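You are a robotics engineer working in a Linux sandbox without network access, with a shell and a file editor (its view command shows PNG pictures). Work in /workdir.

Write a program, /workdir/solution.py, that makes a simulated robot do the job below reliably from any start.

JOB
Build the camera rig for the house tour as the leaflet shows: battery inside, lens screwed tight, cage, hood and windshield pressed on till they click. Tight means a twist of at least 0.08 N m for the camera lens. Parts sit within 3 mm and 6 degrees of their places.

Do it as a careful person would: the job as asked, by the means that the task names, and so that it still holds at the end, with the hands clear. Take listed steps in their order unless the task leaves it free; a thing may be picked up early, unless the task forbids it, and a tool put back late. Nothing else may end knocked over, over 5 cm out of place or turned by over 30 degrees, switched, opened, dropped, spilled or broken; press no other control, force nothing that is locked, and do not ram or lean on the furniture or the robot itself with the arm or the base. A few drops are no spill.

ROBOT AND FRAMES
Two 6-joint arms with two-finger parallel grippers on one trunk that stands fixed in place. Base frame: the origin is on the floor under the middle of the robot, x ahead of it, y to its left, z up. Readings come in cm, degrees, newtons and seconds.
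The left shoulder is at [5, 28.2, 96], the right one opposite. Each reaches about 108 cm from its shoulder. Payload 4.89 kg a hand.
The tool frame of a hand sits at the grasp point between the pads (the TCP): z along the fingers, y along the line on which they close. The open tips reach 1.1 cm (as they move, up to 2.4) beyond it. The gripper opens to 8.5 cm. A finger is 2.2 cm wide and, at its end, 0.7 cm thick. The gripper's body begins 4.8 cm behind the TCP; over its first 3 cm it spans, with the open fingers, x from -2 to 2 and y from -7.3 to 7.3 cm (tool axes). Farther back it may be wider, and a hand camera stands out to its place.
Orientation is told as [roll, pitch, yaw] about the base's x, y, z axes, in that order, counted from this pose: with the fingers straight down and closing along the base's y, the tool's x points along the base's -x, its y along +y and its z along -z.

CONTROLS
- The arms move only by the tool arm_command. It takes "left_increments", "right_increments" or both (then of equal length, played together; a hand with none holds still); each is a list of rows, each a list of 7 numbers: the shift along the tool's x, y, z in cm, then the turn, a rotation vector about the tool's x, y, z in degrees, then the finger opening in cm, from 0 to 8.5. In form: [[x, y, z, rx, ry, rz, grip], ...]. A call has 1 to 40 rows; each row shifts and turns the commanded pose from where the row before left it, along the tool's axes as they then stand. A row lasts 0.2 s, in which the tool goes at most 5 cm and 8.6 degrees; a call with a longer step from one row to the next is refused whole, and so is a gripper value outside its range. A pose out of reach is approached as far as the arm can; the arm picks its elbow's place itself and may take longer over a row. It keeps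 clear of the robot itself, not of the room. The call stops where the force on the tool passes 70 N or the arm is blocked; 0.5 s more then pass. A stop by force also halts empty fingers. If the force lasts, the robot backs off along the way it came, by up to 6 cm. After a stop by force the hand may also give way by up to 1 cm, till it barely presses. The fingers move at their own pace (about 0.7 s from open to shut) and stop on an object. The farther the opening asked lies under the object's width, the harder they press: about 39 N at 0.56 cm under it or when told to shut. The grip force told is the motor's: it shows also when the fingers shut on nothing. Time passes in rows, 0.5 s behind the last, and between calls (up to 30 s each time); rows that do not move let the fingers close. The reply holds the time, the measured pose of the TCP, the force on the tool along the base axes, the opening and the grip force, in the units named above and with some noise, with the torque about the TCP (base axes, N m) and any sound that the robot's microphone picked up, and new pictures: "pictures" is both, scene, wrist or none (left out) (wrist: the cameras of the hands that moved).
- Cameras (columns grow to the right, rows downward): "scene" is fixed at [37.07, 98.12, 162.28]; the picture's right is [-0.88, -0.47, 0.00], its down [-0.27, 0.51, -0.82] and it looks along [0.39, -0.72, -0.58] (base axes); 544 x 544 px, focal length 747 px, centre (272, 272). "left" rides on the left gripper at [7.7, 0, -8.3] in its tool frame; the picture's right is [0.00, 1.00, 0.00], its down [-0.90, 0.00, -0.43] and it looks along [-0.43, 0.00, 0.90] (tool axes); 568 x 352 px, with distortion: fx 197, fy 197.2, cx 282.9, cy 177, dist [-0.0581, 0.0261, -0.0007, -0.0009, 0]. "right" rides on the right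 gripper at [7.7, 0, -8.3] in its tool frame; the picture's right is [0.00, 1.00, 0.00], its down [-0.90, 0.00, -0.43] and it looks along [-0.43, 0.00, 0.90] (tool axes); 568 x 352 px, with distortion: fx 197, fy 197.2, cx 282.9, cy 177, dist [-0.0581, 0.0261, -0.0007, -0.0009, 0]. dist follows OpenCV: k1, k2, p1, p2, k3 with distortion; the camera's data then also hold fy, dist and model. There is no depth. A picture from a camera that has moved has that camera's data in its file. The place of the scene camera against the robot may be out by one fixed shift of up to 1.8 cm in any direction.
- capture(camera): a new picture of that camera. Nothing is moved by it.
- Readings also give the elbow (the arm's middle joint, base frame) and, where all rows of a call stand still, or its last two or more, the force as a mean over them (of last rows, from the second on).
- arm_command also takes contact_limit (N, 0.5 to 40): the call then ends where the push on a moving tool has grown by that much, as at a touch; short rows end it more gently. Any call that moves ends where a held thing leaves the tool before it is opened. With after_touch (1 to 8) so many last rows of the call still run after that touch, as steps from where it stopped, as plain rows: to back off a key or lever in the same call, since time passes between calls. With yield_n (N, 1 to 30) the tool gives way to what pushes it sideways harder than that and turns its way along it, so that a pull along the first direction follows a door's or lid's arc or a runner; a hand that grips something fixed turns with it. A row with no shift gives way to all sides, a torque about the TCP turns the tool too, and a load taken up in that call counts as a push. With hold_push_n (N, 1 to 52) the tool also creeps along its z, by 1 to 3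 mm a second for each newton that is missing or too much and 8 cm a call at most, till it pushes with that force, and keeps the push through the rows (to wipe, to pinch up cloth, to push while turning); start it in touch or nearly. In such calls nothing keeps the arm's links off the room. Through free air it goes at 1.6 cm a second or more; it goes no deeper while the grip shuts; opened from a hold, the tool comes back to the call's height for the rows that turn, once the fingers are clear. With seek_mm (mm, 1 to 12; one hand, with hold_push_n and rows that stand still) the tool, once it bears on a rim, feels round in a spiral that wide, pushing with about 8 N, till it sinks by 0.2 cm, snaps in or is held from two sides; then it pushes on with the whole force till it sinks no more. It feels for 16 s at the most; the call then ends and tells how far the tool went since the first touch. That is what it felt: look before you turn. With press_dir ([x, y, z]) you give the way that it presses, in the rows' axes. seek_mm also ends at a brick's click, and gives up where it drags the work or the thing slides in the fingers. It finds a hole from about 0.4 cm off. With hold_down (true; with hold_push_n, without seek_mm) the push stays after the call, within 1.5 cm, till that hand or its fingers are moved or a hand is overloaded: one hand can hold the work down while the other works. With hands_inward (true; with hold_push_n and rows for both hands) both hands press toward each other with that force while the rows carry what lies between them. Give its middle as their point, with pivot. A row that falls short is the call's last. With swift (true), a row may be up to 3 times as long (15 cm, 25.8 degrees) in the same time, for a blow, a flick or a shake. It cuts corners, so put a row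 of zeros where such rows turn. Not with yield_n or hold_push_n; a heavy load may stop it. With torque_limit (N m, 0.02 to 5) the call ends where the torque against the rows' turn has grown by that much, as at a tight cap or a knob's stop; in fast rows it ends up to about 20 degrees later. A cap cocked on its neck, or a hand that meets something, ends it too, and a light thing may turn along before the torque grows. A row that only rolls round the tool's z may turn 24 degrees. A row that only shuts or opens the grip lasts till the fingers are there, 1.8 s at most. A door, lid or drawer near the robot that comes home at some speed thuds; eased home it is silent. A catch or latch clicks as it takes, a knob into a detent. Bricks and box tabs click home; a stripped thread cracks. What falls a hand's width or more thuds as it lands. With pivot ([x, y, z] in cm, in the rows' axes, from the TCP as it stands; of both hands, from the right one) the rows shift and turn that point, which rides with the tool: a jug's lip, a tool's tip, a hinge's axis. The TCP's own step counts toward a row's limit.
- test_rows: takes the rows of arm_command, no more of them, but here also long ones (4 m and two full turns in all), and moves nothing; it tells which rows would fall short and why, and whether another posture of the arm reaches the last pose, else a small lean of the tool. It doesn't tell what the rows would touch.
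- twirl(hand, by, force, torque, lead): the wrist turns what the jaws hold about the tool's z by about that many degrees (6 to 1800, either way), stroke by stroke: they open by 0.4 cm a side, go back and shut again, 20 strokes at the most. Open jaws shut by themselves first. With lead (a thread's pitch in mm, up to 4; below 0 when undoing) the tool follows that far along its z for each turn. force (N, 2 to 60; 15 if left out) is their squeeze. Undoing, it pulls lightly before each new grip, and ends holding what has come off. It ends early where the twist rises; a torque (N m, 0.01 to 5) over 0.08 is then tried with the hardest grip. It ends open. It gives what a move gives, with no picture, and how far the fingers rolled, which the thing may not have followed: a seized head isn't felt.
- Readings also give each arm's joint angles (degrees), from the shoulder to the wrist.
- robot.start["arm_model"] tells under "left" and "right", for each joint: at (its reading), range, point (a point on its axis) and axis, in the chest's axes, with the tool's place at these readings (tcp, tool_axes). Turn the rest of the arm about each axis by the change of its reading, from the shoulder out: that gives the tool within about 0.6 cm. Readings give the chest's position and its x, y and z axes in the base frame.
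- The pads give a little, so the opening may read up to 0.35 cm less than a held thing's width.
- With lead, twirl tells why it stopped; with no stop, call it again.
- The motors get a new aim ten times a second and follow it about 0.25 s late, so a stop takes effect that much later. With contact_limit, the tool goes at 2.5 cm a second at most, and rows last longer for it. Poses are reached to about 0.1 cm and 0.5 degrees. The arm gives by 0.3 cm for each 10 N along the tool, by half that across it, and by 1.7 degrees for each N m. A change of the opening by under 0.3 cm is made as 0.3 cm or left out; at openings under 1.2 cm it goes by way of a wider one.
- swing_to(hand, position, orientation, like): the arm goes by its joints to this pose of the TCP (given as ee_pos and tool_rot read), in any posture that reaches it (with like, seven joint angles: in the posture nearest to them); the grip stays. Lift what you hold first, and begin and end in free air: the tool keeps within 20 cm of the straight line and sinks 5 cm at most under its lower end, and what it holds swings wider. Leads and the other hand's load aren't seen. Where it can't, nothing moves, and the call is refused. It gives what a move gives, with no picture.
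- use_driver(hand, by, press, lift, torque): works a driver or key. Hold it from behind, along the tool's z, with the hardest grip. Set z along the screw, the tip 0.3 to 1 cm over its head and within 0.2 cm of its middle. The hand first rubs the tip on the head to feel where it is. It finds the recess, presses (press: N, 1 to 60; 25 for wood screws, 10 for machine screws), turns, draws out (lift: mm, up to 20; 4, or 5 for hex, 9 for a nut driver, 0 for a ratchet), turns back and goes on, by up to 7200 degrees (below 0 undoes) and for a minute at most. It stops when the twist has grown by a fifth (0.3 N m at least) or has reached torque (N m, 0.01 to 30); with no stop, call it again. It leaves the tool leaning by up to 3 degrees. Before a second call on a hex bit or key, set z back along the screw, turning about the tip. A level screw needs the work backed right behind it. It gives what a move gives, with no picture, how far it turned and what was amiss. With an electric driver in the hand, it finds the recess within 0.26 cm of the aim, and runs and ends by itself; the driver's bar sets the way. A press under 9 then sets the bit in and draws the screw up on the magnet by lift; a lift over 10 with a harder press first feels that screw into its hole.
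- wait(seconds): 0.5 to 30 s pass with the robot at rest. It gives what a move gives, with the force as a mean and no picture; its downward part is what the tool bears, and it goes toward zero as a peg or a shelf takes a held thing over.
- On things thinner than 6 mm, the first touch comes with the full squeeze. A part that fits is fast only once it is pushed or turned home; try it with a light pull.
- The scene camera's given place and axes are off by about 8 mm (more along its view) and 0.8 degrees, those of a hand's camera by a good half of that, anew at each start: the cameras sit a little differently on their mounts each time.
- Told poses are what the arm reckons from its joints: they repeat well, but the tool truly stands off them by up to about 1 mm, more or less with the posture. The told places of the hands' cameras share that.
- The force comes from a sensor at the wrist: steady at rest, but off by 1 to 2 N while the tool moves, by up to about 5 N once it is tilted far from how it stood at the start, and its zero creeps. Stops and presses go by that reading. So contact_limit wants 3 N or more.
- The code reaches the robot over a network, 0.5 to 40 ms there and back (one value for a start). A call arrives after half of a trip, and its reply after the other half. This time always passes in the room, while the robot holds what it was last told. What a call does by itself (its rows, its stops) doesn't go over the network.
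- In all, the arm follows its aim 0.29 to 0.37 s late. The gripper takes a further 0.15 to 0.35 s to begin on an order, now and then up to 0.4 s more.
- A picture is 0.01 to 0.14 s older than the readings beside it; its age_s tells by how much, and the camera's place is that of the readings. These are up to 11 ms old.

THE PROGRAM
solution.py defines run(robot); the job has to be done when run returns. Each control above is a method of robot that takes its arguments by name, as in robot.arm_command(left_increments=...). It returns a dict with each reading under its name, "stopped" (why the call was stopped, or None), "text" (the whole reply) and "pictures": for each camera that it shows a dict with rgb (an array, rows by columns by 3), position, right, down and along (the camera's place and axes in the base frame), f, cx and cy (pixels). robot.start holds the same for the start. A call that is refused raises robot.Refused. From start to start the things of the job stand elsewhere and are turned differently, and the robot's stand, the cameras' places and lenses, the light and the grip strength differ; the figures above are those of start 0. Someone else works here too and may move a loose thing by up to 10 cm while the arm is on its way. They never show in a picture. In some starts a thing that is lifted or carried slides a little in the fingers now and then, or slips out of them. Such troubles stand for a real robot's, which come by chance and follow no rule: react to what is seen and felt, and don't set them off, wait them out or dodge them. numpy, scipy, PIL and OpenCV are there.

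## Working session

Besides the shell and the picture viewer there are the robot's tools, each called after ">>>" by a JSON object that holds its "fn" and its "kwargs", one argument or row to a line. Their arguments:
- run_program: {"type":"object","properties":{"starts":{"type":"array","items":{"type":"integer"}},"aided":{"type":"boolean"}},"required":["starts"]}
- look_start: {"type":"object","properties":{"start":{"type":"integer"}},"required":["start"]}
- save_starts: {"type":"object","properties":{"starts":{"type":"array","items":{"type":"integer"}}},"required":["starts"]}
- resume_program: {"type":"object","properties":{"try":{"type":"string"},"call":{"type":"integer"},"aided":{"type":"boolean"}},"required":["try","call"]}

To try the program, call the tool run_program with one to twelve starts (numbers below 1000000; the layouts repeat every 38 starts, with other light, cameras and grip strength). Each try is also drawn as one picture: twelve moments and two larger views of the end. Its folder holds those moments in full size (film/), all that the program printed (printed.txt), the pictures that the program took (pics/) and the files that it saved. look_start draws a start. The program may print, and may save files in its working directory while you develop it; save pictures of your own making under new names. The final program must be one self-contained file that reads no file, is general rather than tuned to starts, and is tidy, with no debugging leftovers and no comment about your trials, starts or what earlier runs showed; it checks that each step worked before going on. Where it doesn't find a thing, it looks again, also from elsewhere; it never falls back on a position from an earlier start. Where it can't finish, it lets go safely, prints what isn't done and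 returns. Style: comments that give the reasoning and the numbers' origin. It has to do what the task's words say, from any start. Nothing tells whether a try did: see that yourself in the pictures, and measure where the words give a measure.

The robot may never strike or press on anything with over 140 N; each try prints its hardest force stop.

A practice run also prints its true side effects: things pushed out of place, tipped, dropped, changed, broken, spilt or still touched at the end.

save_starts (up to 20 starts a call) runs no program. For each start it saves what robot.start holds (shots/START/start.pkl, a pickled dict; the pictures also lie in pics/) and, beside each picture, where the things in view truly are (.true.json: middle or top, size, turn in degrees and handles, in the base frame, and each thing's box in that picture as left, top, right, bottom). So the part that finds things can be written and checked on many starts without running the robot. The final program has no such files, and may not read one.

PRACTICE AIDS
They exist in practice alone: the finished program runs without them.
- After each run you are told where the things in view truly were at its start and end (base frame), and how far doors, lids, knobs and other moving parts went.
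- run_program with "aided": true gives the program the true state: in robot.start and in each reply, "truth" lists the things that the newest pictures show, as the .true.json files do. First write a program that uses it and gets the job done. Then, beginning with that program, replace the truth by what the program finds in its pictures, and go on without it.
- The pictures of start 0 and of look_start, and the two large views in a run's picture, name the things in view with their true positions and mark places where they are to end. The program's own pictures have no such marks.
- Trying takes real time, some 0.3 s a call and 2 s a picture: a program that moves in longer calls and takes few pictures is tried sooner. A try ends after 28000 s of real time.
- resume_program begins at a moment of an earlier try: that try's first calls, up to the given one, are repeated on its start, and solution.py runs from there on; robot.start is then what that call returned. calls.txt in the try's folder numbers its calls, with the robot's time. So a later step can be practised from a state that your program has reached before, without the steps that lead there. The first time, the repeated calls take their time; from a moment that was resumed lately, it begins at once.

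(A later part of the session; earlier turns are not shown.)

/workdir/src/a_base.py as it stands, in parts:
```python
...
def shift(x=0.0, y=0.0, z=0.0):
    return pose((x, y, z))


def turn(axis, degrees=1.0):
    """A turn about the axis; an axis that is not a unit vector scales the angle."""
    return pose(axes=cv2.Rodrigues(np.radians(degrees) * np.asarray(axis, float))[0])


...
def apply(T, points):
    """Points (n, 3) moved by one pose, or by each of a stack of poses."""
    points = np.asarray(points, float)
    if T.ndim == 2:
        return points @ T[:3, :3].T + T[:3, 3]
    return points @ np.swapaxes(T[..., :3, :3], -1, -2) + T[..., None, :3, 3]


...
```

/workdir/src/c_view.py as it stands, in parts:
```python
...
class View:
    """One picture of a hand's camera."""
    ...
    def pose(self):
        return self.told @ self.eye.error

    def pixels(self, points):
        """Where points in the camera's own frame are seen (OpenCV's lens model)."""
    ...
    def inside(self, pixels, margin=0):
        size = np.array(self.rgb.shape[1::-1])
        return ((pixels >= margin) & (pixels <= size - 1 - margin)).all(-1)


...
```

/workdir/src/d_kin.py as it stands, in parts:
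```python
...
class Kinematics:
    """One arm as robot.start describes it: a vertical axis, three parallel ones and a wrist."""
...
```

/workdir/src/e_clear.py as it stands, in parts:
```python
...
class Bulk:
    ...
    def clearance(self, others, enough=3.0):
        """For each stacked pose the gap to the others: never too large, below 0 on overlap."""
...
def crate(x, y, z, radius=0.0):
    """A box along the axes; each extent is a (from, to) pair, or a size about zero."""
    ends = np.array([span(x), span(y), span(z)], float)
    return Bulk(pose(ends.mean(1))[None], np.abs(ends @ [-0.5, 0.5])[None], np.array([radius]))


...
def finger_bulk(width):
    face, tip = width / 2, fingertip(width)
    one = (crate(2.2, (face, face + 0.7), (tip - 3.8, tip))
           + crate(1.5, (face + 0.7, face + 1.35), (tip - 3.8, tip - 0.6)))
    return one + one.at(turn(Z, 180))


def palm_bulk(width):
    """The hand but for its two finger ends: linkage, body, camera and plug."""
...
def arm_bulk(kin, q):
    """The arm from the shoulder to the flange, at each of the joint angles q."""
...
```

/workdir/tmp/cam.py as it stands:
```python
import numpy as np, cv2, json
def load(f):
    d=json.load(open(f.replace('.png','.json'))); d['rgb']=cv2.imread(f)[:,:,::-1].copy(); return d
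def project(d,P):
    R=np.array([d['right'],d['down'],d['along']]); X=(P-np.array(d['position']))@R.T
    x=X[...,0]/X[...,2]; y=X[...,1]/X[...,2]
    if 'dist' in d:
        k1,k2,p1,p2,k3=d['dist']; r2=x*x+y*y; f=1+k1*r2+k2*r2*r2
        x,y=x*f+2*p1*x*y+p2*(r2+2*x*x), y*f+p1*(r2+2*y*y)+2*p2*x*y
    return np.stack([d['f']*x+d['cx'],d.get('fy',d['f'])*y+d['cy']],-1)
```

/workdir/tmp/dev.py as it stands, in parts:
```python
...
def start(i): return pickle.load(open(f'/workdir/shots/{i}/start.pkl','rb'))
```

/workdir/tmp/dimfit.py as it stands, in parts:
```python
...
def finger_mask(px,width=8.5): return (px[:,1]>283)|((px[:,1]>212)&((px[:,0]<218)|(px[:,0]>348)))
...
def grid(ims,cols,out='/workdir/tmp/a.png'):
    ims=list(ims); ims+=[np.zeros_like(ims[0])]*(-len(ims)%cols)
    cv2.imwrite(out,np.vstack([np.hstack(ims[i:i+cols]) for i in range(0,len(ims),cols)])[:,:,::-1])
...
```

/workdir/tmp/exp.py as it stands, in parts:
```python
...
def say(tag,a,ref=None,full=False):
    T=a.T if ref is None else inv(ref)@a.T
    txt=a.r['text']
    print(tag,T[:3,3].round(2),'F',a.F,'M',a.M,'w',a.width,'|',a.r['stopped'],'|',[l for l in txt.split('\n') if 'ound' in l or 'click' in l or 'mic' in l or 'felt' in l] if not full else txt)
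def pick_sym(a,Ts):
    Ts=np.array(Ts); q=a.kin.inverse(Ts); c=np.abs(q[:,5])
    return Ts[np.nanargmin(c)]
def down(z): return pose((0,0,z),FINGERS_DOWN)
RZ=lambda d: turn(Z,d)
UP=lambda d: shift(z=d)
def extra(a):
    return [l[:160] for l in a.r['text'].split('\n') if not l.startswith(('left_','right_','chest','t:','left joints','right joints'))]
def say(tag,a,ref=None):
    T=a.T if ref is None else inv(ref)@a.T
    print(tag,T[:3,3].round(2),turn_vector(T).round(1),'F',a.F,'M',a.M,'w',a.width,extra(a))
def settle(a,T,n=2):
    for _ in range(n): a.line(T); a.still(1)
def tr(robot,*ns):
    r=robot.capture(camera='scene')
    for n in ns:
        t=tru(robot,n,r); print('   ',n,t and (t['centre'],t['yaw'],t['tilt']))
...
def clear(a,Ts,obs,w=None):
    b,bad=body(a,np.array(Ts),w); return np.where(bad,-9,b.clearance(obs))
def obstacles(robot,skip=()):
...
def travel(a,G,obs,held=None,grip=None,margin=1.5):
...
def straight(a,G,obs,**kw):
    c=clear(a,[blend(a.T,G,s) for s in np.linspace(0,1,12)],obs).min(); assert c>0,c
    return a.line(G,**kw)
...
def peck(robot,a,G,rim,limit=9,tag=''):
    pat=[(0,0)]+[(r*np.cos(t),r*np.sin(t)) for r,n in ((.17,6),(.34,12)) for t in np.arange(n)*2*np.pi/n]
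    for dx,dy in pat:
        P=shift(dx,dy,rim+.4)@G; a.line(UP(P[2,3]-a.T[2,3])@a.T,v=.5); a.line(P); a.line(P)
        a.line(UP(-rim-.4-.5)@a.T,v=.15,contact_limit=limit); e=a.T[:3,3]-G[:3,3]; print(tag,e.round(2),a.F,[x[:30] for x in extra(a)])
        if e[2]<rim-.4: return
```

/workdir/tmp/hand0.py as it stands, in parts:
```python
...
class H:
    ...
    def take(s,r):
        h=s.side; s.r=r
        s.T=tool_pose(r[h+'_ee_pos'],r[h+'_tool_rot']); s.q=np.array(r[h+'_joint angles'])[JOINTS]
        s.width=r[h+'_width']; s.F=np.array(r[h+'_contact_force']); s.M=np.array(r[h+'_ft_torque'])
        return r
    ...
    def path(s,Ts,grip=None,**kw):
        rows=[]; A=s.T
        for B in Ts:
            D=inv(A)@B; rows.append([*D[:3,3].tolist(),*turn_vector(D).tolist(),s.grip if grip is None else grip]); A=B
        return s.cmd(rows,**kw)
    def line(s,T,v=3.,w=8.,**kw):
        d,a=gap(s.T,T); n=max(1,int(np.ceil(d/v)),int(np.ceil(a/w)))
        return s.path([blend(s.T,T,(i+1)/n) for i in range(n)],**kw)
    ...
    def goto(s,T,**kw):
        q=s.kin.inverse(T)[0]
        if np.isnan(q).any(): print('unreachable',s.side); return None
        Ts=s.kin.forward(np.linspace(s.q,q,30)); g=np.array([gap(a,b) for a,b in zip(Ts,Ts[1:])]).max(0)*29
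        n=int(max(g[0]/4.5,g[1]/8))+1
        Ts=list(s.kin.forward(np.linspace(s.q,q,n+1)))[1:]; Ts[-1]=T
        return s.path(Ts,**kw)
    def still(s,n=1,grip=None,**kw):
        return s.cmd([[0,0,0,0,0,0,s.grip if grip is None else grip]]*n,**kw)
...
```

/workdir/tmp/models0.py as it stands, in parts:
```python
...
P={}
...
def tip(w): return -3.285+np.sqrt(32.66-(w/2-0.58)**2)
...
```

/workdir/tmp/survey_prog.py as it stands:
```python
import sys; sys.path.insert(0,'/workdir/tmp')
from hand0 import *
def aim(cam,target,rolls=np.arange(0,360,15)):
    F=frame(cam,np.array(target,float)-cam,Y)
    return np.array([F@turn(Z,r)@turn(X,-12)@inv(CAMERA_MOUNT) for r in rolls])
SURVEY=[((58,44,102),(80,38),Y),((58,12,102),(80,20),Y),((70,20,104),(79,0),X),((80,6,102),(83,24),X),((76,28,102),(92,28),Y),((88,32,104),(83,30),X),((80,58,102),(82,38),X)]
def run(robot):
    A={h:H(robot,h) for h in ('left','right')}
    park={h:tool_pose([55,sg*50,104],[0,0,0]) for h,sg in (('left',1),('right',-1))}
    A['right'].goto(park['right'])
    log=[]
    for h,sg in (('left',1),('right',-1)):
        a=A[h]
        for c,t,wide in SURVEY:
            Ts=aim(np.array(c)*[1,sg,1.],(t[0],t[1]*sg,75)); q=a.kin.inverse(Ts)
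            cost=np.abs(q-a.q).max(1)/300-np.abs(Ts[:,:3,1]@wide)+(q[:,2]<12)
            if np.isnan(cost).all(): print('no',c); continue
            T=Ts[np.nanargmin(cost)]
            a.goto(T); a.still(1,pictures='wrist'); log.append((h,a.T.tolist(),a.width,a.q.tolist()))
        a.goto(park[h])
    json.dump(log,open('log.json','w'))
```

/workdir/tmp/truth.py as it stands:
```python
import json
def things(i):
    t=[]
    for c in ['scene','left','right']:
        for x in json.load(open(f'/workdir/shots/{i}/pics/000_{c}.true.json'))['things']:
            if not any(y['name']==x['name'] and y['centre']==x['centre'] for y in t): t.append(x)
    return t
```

View /workdir/runs/024_start20/film.png

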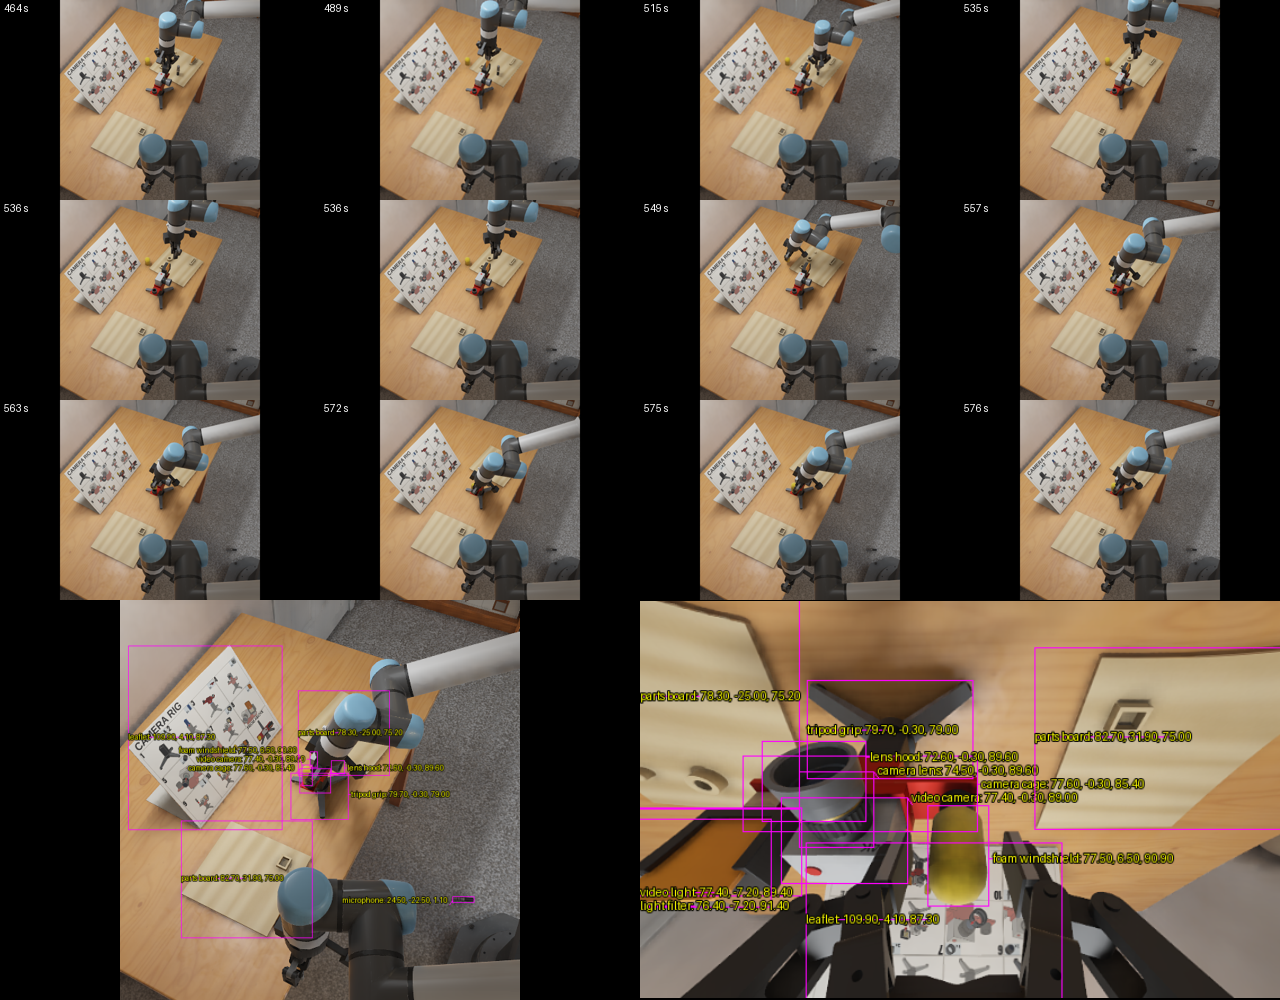

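```bash
cd /workdir && tail -34 runs/024_start20/calls.txt | tr '\n' ';'; ls runs/024_start20/pics | grep png | tr '\n' ' '; ls runs/024_start20/pics | head -5; for f in runs/024_start20/pics/*true.json; do echo $f; done | head -3
```

```text
316 534.8 s capture;317 535.8 s wait;318 535.8 s capture;319 535.9 s capture;320 537.1 s arm_command;321 540.0 s arm_command;322 541.1 s arm_command;323 542.0 s arm_command;324 542.8 s arm_command;325 544.5 s arm_command;326 545.8 s arm_command;327 547.7 s arm_command;328 548.6 s arm_command;329 548.6 s capture;330 552.9 s arm_command;331 553.9 s arm_command;332 554.8 s arm_command;333 555.6 s arm_command;334 556.5 s arm_command;335 556.5 s capture;336 557.4 s arm_command;337 562.9 s arm_command;338 562.9 s capture;339 564.6 s arm_command;340 566.2 s arm_command;341 567.9 s arm_command;342 569.0 s arm_command;343 570.7 s arm_command;344 572.4 s arm_command;345 572.4 s capture;346 574.1 s arm_command;347 575.1 s arm_command;348 575.1 s capture;349 576.0 s arm_command;368_scene.png 370_scene.png 371_scene.png 381_scene.png 387_scene.png 388_right.png 390_scene.png 397_scene.png 400_scene.png 401_right.png 368_scene.json
368_scene.png
370_scene.json
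370_scene.png
371_scene.json
runs/024_start20/pics/*true.json
```

```bash
cd /workdir && cat > solution.py <<'EOF'
import sys; sys.path.insert(0,'/workdir/tmp')
from exp import *
RIG=pose((77.6,-.25,74))@RZ(-90)
def run(robot):
    L,R=H(robot,'left',start(20)),H(robot,'right',start(20)); R.grip=0
    R.take(robot.wait(seconds=.5)); G=shift(.44,-.14,-1.52)@R.T
    peck(robot,R,G,1.52,tag='light'); R.still(1,grip=4); R.line(UP(5)@R.T); tr(robot,'light','cage')
    S=pose((74.5,-18.2,74.8)); O=obstacles(robot,['microphone']); OL=obstacles(robot); MIC=RIG@shift(-6.7,0,12.2)
    g=down(6.0+M.tip(1.6)); angs=np.arange(0,360,15); c=clear(R,[S@g@RZ(a) for a in angs],O,3); G=S@g@RZ(angs[c.argmax()])
    R.still(1,grip=3); travel(R,UP(4)@G,OL); straight(R,G,O); settle(R,G,1); R.still(1,grip=0); say('grip',R,G); R.line(UP(3)@R.T)
    G=pick_sym(R,[MIC@g@RZ(a) for a in (0,180)])
    travel(R,UP(4)@G,O,crate(2.2,2.2,(0,8.2)).at(inv(g))); settle(R,UP(2.4)@G)
    peck(robot,R,G,1.78,tag='mic'); R.still(1,grip=3); R.line(UP(4)@R.T); tr(robot,'microphone','cage')
    S=pose((95.1,-18.3,74.0)); O=obstacles(robot,['windshield']); OL=obstacles(robot); W=RIG@shift(-6.7,0,12.2+4.25)
    angs=np.arange(0,360,30); g0=UP(3.2)@turn(Y,-20)@down(0)@shift(z=.8-M.tip(3.4))
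    Gs=[S@RZ(a)@g0 for a in angs]; c=clear(R,Gs,O,5); G=Gs[c.argmax()]
    R.still(1,grip=5); travel(R,G@shift(z=-5),OL); straight(R,G,O); settle(R,G,1)
    R.still(1,grip=2.6); say('grip',R,G)
    R.line(UP(3)@R.T); G=W@RZ(90)@g0
    travel(R,UP(6)@G,O,crate(3.4,3.4,(0,5.7)).at(inv(g0))); settle(R,UP(4.5)@G); tr(robot,'windshield','microphone'); R.still(1,pictures='wrist')
    for k in range(12):
        R.line(UP(-.4)@R.T,v=.2); R.still(2); print((R.T[:3,3]-G[:3,3]).round(2),R.F,extra(R)); 
        if k%3==2: tr(robot,'windshield')
        if R.F[2]>8: break
    R.still(1,grip=5); R.line(UP(5)@R.T); tr(robot,'windshield','cage','microphone'); R.still(1,pictures='wrist',grip=0)
    G=W@RZ(90)@down(5.7+M.tip(0)); R.goto(UP(3)@G); R.line(UP(-1)@G,v=.2,contact_limit=3); print('touch',R.T[:3,3]-G[:3,3])
    for f in (5,8,12,16,20,25):
        R.still(5,hold_push_n=f); print(f,R.T[:3,3]-G[:3,3],R.F,extra(R))
        if 'heard' in R.r['text']: break
    R.line(UP(5)@R.T); tr(robot,'windshield','cage','microphone'); R.still(1,pictures='wrist')
EOF
```

```text
(no output)
```

>>> {"fn": "resume_program", "kwargs": {
  "try": "019_start20",
  "call": 260,
  "aided": true
}}

```text
start 20: the program ran to its end; ended at 582 s after 92 calls; force stops 0; side effects: none; picture: runs/025_start20/film.png
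truly, at the start (base frame, cm): tripod grip middle [73.6, -1.4, 79.0], turned 4.0 degrees; battery pack middle [66.5, 22.9, 77.1], turned 16.0 degrees; video camera middle [88.2, 22.5, 76.6], turned 80.0 degrees; video light middle [90.2, -21.1, 78.0], turned 129.0 degrees; light filter middle [70.1, -31.3, 77.4], turned -99.0 degrees; microphone middle [74.5, -18.2, 78.8], turned 49.0 degrees; camera cage middle [92.1, 40.5, 77.4], turned -154.0 degrees; camera lens middle [77.0, -13.5, 76.3], turned 5.0 degrees; lens hood middle [65.6, -17.5, 75.5], turned -7.0 degrees; foam windshield middle [95.1, -18.3, 76.9], turned -91.0 degrees; parts board middle [82.7, 31.9, 75.0], turned -90.0 degrees; parts board middle [78.3, -25.0, 75.2], turned -99.0 degrees
truly, at the end (base frame, cm): tripod grip middle [79.7, -0.2, 79.0], turned -90.0 degrees; video camera middle [77.4, -0.3, 89.0], turned -90.0 degrees; video light middle [77.4, -7.2, 89.4], turned -90.0 degrees; light filter middle [70.1, -31.3, 77.4], turned -99.0 degrees; microphone middle [77.6, 6.4, 90.3], turned -168.0 degrees; camera cage middle [77.6, -0.3, 85.4], turned -90.0 degrees; camera lens middle [74.5, -0.3, 89.6], turned 90.0 degrees; lens hood middle [72.6, -0.3, 89.6], turned -90.0 degrees; foam windshield middle [80.8, 5.5, 75.7], turned -78.0 degrees; leaflet middle [109.9, 4.1, 87.3], turned -94.0 degrees; parts board middle [82.7, 31.9, 75.0], turned -90.0 degrees; parts board middle [78.3, -25.0, 75.2], turned -99.0 degrees
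light [ 0.05  0.01 -0.08] [-1.7  1.2  5.5] []
    light ([77.4, -7.2, 89.4], -90.0, 0)
    cage ([77.6, -0.3, 85.4], -90.0, 0)
grip [ 0.    0.09 -0.06] [-0.1  0.3  0. ] F [-0.5 -0.1  0.1] M [ 0.01 -0.08 -0.01] w 1.61 []
mic [0.01 0.07 1.84] [0.3 0.  1.4] ['stopped in row 8 (right hand):']
mic [ 0.1  -0.06  0.06] [-0.5 -0.3  1.4] ['stopped in row 18 (right hand)']
    microphone ([77.6, 6.5, 90.3], -167.0, 0)
    cage ([77.6, -0.3, 85.4], -90.0, 0)
grip [-0.02 -0.05  0.01] [-0.  -0.1  0.2] F [ 0.2 -0.6  1.2] M [0.05 0.04 0.01] w 2.6 []
    windshield ([77.7, 6.6, 97.8], -92.0, 0)
    microphone ([77.6, 6.5, 90.3], -167.0, 0)
[0.05 0.09 4.12] [ 0.9 -0.1  0.5] []
[-0.    0.08  3.72] [ 0.9 -0.6  0.6] []
[0.01 0.06 3.5 ] [ 0.8 -1.2  4.9] []
    windshield ([77.7, 6.5, 96.8], -92.0, 2)
[0.04 0.07 3.22] [ 0.3 -0.8  1.4] []
[0.05 0.09 2.95] [ 1.  -0.6  4.5] []
[0.04 0.06 2.54] [ 1.  -1.   4.2] []
    windshield ([77.8, 6.6, 96.8], -95.0, 6)
[0.02 0.02 2.07] [ 0.9 -0.7  4.4] []
[0.03 0.03 1.64] [ 1.3 -1.   4. ] []
[0.03 0.04 1.1 ] [ 1.  -0.9  2.4] []
    windshield ([78.4, 6.5, 96.7], -107.0, 15)
[0.01 0.04 0.74] [ 1.4 -0.4  2.5] []
[-0.    0.02  0.26] [ 1.3 -0.7  1.8] []
[-0.    0.02 -0.12] [ 1.  -0.3  1.3] []
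    windshield ([80.3, 6.5, 94.9], -98.0, 66)
    windshield ([80.8, 5.4, 75.7], -78.0, 89)
    cage ([77.6, -0.3, 85.4], -90.0, 0)
    microphone ([77.6, 6.4, 90.3], -168.0, 0)
touch [-0.01  0.02 -0.99]
5 [-0.03  0.02 -1.83] [ 0.1 -0.2  1.7] []
8 [-0.04  0.03 -1.84] [ 0.1 -0.3  7.6] []
12 [-0.04  0.03 -1.84] [ 0.3 -0.7 11.4] []
16 [-0.04  0.03 -1.85] [ 0.1 -0.5 14.7] []
20 [-0.05  0.03 -1.85] [-0.3 -0.7 20. ] []
25 [-0.04  0.05 -1.85] [-0.4 -1.  25.3] []
    windshield ([80.8, 5.5, 75.7], -78.0, 89)
    cage ([77.6, -0.3, 85.4], -90.0, 0)
    microphone ([77.6, 6.4, 90.3], -168.0, 0)
```

```bash
cd /workdir && tail -56 runs/025_start20/calls.txt | head -20| tr '\n' ';'
```

```text
297 516.6 s arm_command;298 517.7 s arm_command;299 518.5 s arm_command;300 519.4 s arm_command;301 521.5 s arm_command;302 522.4 s arm_command;303 526.7 s arm_command;304 527.5 s arm_command;305 528.4 s arm_command;306 529.3 s arm_command;307 530.1 s arm_command;308 530.1 s capture;309 531.0 s arm_command;310 532.3 s arm_command;311 533.4 s arm_command;312 534.6 s arm_command;313 535.7 s arm_command;314 537.0 s arm_command;315 538.1 s arm_command;316 538.1 s capture;
```

```bash
cd /workdir && cat > solution.py <<'EOF'
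import sys; sys.path.insert(0,'/workdir/tmp')
from exp import *
RIG=pose((77.6,-.25,74))@RZ(-90)
def run(robot):
    L,R=H(robot,'left',start(20)),H(robot,'right',start(20)); R.grip=2.6
    R.take(robot.wait(seconds=.5)); tr(robot,'windshield','microphone')
    W=RIG@shift(-6.7,0,12.2+4.25); g0=UP(3.2)@turn(Y,-20)@down(0)@shift(z=.8-M.tip(3.4)); G=W@RZ(90)@g0
    for w in (2.3,2.0): R.still(1,grip=w); print(R.width,R.r['right_gripper_force'])
    R.line(shift(-.12,-.12)@R.T); tr(robot,'windshield','microphone')
    for k in range(12):
        R.line(UP(-.4)@R.T,v=.2); R.still(2); print((R.T[:3,3]-G[:3,3]).round(2),R.F,extra(R)); 
        if k%3==2: tr(robot,'windshield')
        if R.F[2]>8: break
    R.still(1,grip=5); R.line(UP(5)@R.T); tr(robot,'windshield','cage','microphone'); R.still(1,pictures='wrist',grip=0)
    G=W@RZ(90)@down(5.7+M.tip(0)); R.goto(UP(3)@G); R.line(UP(-1)@G,v=.2,contact_limit=3); print('touch',R.T[:3,3]-G[:3,3])
    for f in (5,8,12,16,20,25):
        R.still(5,hold_push_n=f); print(f,R.T[:3,3]-G[:3,3],R.F,extra(R))
        if 'heard' in R.r['text']: break
    R.line(UP(5)@R.T); tr(robot,'windshield','cage','microphone'); R.still(1,pictures='wrist')
EOF
```

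```text
(no output)
```

>>> {"fn": "resume_program", "kwargs": {
  "try": "025_start20",
  "call": 308,
  "aided": true
}}

```text
start 20: the program ran to its end; ended at 556 s after 24 calls; force stops 0; side effects: none; picture: runs/026_start20/film.png
truly, at the start (base frame, cm): tripod grip middle [73.6, -1.4, 79.0], turned 4.0 degrees; battery pack middle [66.5, 22.9, 77.1], turned 16.0 degrees; video camera middle [88.2, 22.5, 76.6], turned 80.0 degrees; video light middle [90.2, -21.1, 78.0], turned 129.0 degrees; light filter middle [70.1, -31.3, 77.4], turned -99.0 degrees; microphone middle [74.5, -18.2, 78.8], turned 49.0 degrees; camera cage middle [92.1, 40.5, 77.4], turned -154.0 degrees; camera lens middle [77.0, -13.5, 76.3], turned 5.0 degrees; lens hood middle [65.6, -17.5, 75.5], turned -7.0 degrees; foam windshield middle [95.1, -18.3, 76.9], turned -91.0 degrees; parts board middle [82.7, 31.9, 75.0], turned -90.0 degrees; parts board middle [78.3, -25.0, 75.2], turned -99.0 degrees
truly, at the end (base frame, cm): tripod grip middle [79.7, -0.2, 79.0], turned -90.0 degrees; video camera middle [77.4, -0.3, 89.0], turned -90.0 degrees; video light middle [77.4, -7.2, 89.4], turned -90.0 degrees; light filter middle [70.1, -31.3, 77.4], turned -99.0 degrees; microphone middle [77.6, 6.4, 90.3], turned -168.0 degrees; camera cage middle [77.6, -0.3, 85.4], turned -90.0 degrees; camera lens middle [74.5, -0.3, 89.6], turned 90.0 degrees; lens hood middle [72.6, -0.3, 89.6], turned -90.0 degrees; foam windshield middle [77.6, 6.4, 93.3], turned -85.0 degrees; leaflet middle [109.9, 4.1, 87.3], turned -94.0 degrees; parts board middle [82.7, 31.9, 75.0], turned -90.0 degrees; parts board middle [78.3, -25.0, 75.2], turned -99.0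 degrees
    windshield ([77.7, 6.5, 97.8], -92.0, 0)
    microphone ([77.6, 6.4, 90.3], -168.0, 0)
2.37 4.3
2.13 6.9
    windshield ([77.6, 6.5, 97.7], -92.0, 0)
    microphone ([77.6, 6.4, 90.3], -168.0, 0)
[-0.07 -0.05  4.35] [ 0.7 -0.5  1.3] []
[-0.09 -0.04  4.09] [ 0.9 -0.4  3.9] []
[-0.09 -0.02  4.04] [ 0.8 -0.3  9.2] []
    windshield ([77.6, 6.5, 97.0], -92.0, 0)
    windshield ([77.6, 6.4, 93.4], -85.0, 0)
    cage ([77.6, -0.3, 85.4], -90.0, 0)
    microphone ([77.6, 6.4, 90.3], -168.0, 0)
touch [-0.03 -0.05  0.1 ]
5 [-0.04 -0.05  0.07] [ 0.3 -0.1  4. ] []
8 [-0.06 -0.07 -0.03] [ 0.5 -0.1  7.1] ['heard: snap']
    windshield ([77.6, 6.4, 93.3], -85.0, 0)
    cage ([77.6, -0.3, 85.4], -90.0, 0)
    microphone ([77.6, 6.4, 90.3], -168.0, 0)
```

```bash
cd /workdir && cat runs/008_start36/printed.txt | cut -c1-200 | head -30; cp tmp/survey_prog.py solution.py
```

```text
battery pack 1.79 39.1
video camera 5.57 37.8
STOP left stopped in row 4 (left hand): the held thing left the tool; the commanded pose is now the measured one
camera cage 4.0 39.2
STOP left stopped in row 4 (left hand): the held thing left the tool; the commanded pose is now the measured one
video light 5.41 38.1
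microphone 1.61 39.3
camera lens 3.29 38.7
STOP right stopped in row 4 (right hand): the force on the tool passed its limit at 70 N (the readings are from after the stop); the commanded pose is now the measured one
lens hood 4.05 39.2
foam windshield 1.52 38.8
light filter 0.28 33.7
```

```bash
cd /workdir/tmp && cat > ortho.py <<'EOF'
from dimfit import *
def views(i):
    run=sorted(glob.glob(f'/workdir/runs/*_start{i}/log.json')); run=[r for r in run if len(json.load(open(r)))<=14 and isinstance(json.load(open(r))[0][0],str) and json.load(open(r))[0][0]=='left'][-1][:-9]
    log=json.load(open(run+'/log.json')); fs=sorted(glob.glob(run+'/pics/*.png'))[3:]
    return [(l[0],camio.load(f),np.array(l[1]),l[2],np.array(l[3])) for f,l in zip(fs,log)]
if __name__=='__main__':
    ims=[]
    for i in range(8):
        x,y=np.meshgrid(np.arange(130,50,-.33),np.arange(70,-70,-.33),indexing='ij'); P=np.stack([x,y,0*x+74],-1); acc=[]
        for s,d,T,w,q in views(i):
            v=View(d,Eye()); pc=apply(inv(v.pose),P.reshape(-1,3)); px=v.pixels(pc); ok=v.inside(px)&~finger_mask(px)&(pc[:,2]>5)&(np.abs(pc[:,:2]/pc[:,2:]).max(1)<1.6)
            m=px.reshape(*x.shape,2).astype(np.float32); im=cv2.remap(v.rgb,m[...,0],m[...,1],1).astype(float); im[~ok.reshape(x.shape)]=np.nan; acc.append(im)
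        ims.append(np.nan_to_num(np.nanmedian(acc,0)).astype(np.uint8))
    grid(ims,4)
EOF
python3 ortho.py 2>/dev/null; python3 -c "
from truth import things
for i in range(38):
    T=things(i); print(i,[(t['centre'],t['yaw'],t['size']) for t in T if t['name']=='leaflet'],end=' ')
"
```

```text
0 [] 1 [] 2 [] 3 [] 4 [] 5 [] 6 [] 7 [] 8 [] 9 [] 10 [] 11 [] 12 [] 13 [] 14 [] 15 [] 16 [] 17 [] 18 [] 19 [] 20 [] 21 [] 22 [] 23 [] 24 [] 25 [] 26 [] 27 [] 28 [] 29 [] 30 [] 31 [] 32 [] 33 [] 34 [] 35 [] 36 [] 37 [] 
```

View /workdir/tmp/a.png

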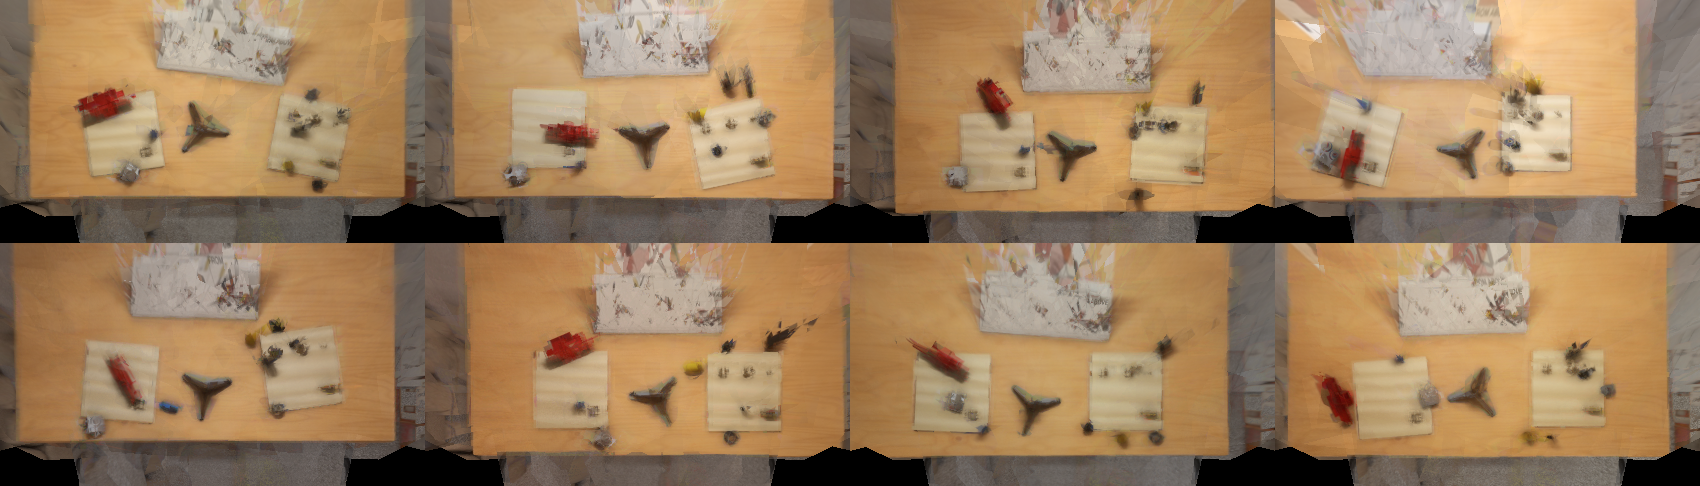

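```bash
cd /workdir/tmp && cat > cov.py <<'EOF'
from exp import *
from ortho import *
env=crate((55,160),130,(70,84.5))+crate((99,130),(-30,36),(74,101))
def cover(cams):
    x,y=np.meshgrid(np.arange(106,59,-4),np.arange(56,-57,-4),indexing='ij'); P=np.stack([x,y,0*x+76],-1).reshape(-1,3); n=0
    v=View(start(0)['pictures']['left'],Eye())
    for C in cams:
        pc=apply(inv(C),P); px=v.pixels(pc); n=n+(v.inside(px,8)&~finger_mask(px)&(pc[:,2]>5)&(np.abs(pc[:,:2]/pc[:,2:]).max(1)<1.6)&(np.linalg.norm(pc,axis=1)<48))
    for r in n.reshape(x.shape): print(''.join('%x'%k for k in r))
if __name__=='__main__':
    V=views(4); cover([View(d).told for s,d,T,w,q in V])
    for s,d,T,w,q in V:
        k=Kinematics(start(4),s); print(s,T[:3,3].round(0),T[:3,2].round(2),q.round(0),(arm_bulk(k,q)+(palm_bulk(8.5)+finger_bulk(8.5)).at(T[None])).clearance(env,20))
EOF
python3 cov.py
```

```text
12223444332321012333344432221
22223444333322422333444432222
12335444434444444443444453321
23335556544466666445565553332
24455666664676667646666655442
24456666777676667677766665442
23355666678766666787666655332
23355666678765656777666655332
23456666666665656666666665432
21345555566564446666555554311
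11235555545654445654555553211
01124555534542224544555542110
left [68. 42. 98.] [ 0.42 -0.17 -0.89] [-20.  12. 112. 144.  73. -21.] [11.39]
left [68. 14. 98.] [ 0.42  0.22 -0.88] [ 20.  23.  96. 139. 110.  22.] [11.18]
left [73. 19. 93.] [ 0.2  -0.73 -0.65] [ -8.  30. 100. 139.  41.  78.] [5.77]
left [81. 16. 97.] [ 0.11  0.34 -0.93] [ 16.  45.  55. 101. 111. 107.] [10.37]
left [76. 29. 91.] [ 0.69 -0.06 -0.72] [ -2.  31. 111. 186.  85. 164.] [4.13]
left [86. 37. 94.] [-0.16 -0.3  -0.94] [-11.  54.  40.  81.  75.  79.] [4.74]
left [79. 56. 91.] [ 0.11 -0.76 -0.64] [-35.  47.  63.  82.  47.  58.] [4.36]
right [ 68. -42.  98.] [ 0.42  0.16 -0.89] [-19.  12. 112. 145.  73. -21.] [11.38]
right [ 68. -14.  98.] [ 0.42 -0.21 -0.88] [ 20.  23.  96. 139. 110.  22.] [11.31]
right [ 73. -19.  93.] [ 0.2   0.73 -0.66] [ -8.  30. 100. 139.  42.  79.] [5.87]
right [ 81. -16.  97.] [ 0.11 -0.35 -0.93] [ 16.  45.  55. 100. 111. 107.] [10.34]
right [ 76. -29.  91.] [ 0.69  0.06 -0.72] [ -2.  31. 111. 185.  85. 164.] [4.13]
right [ 86. -37.  94.] [-0.16  0.3  -0.94] [-11.  54.  40.  81.  74.  79.] [7.26]
right [ 79. -56.  91.] [ 0.11  0.76 -0.65] [-35.  47.  63.  82.  47.  58.] [4.4]
```

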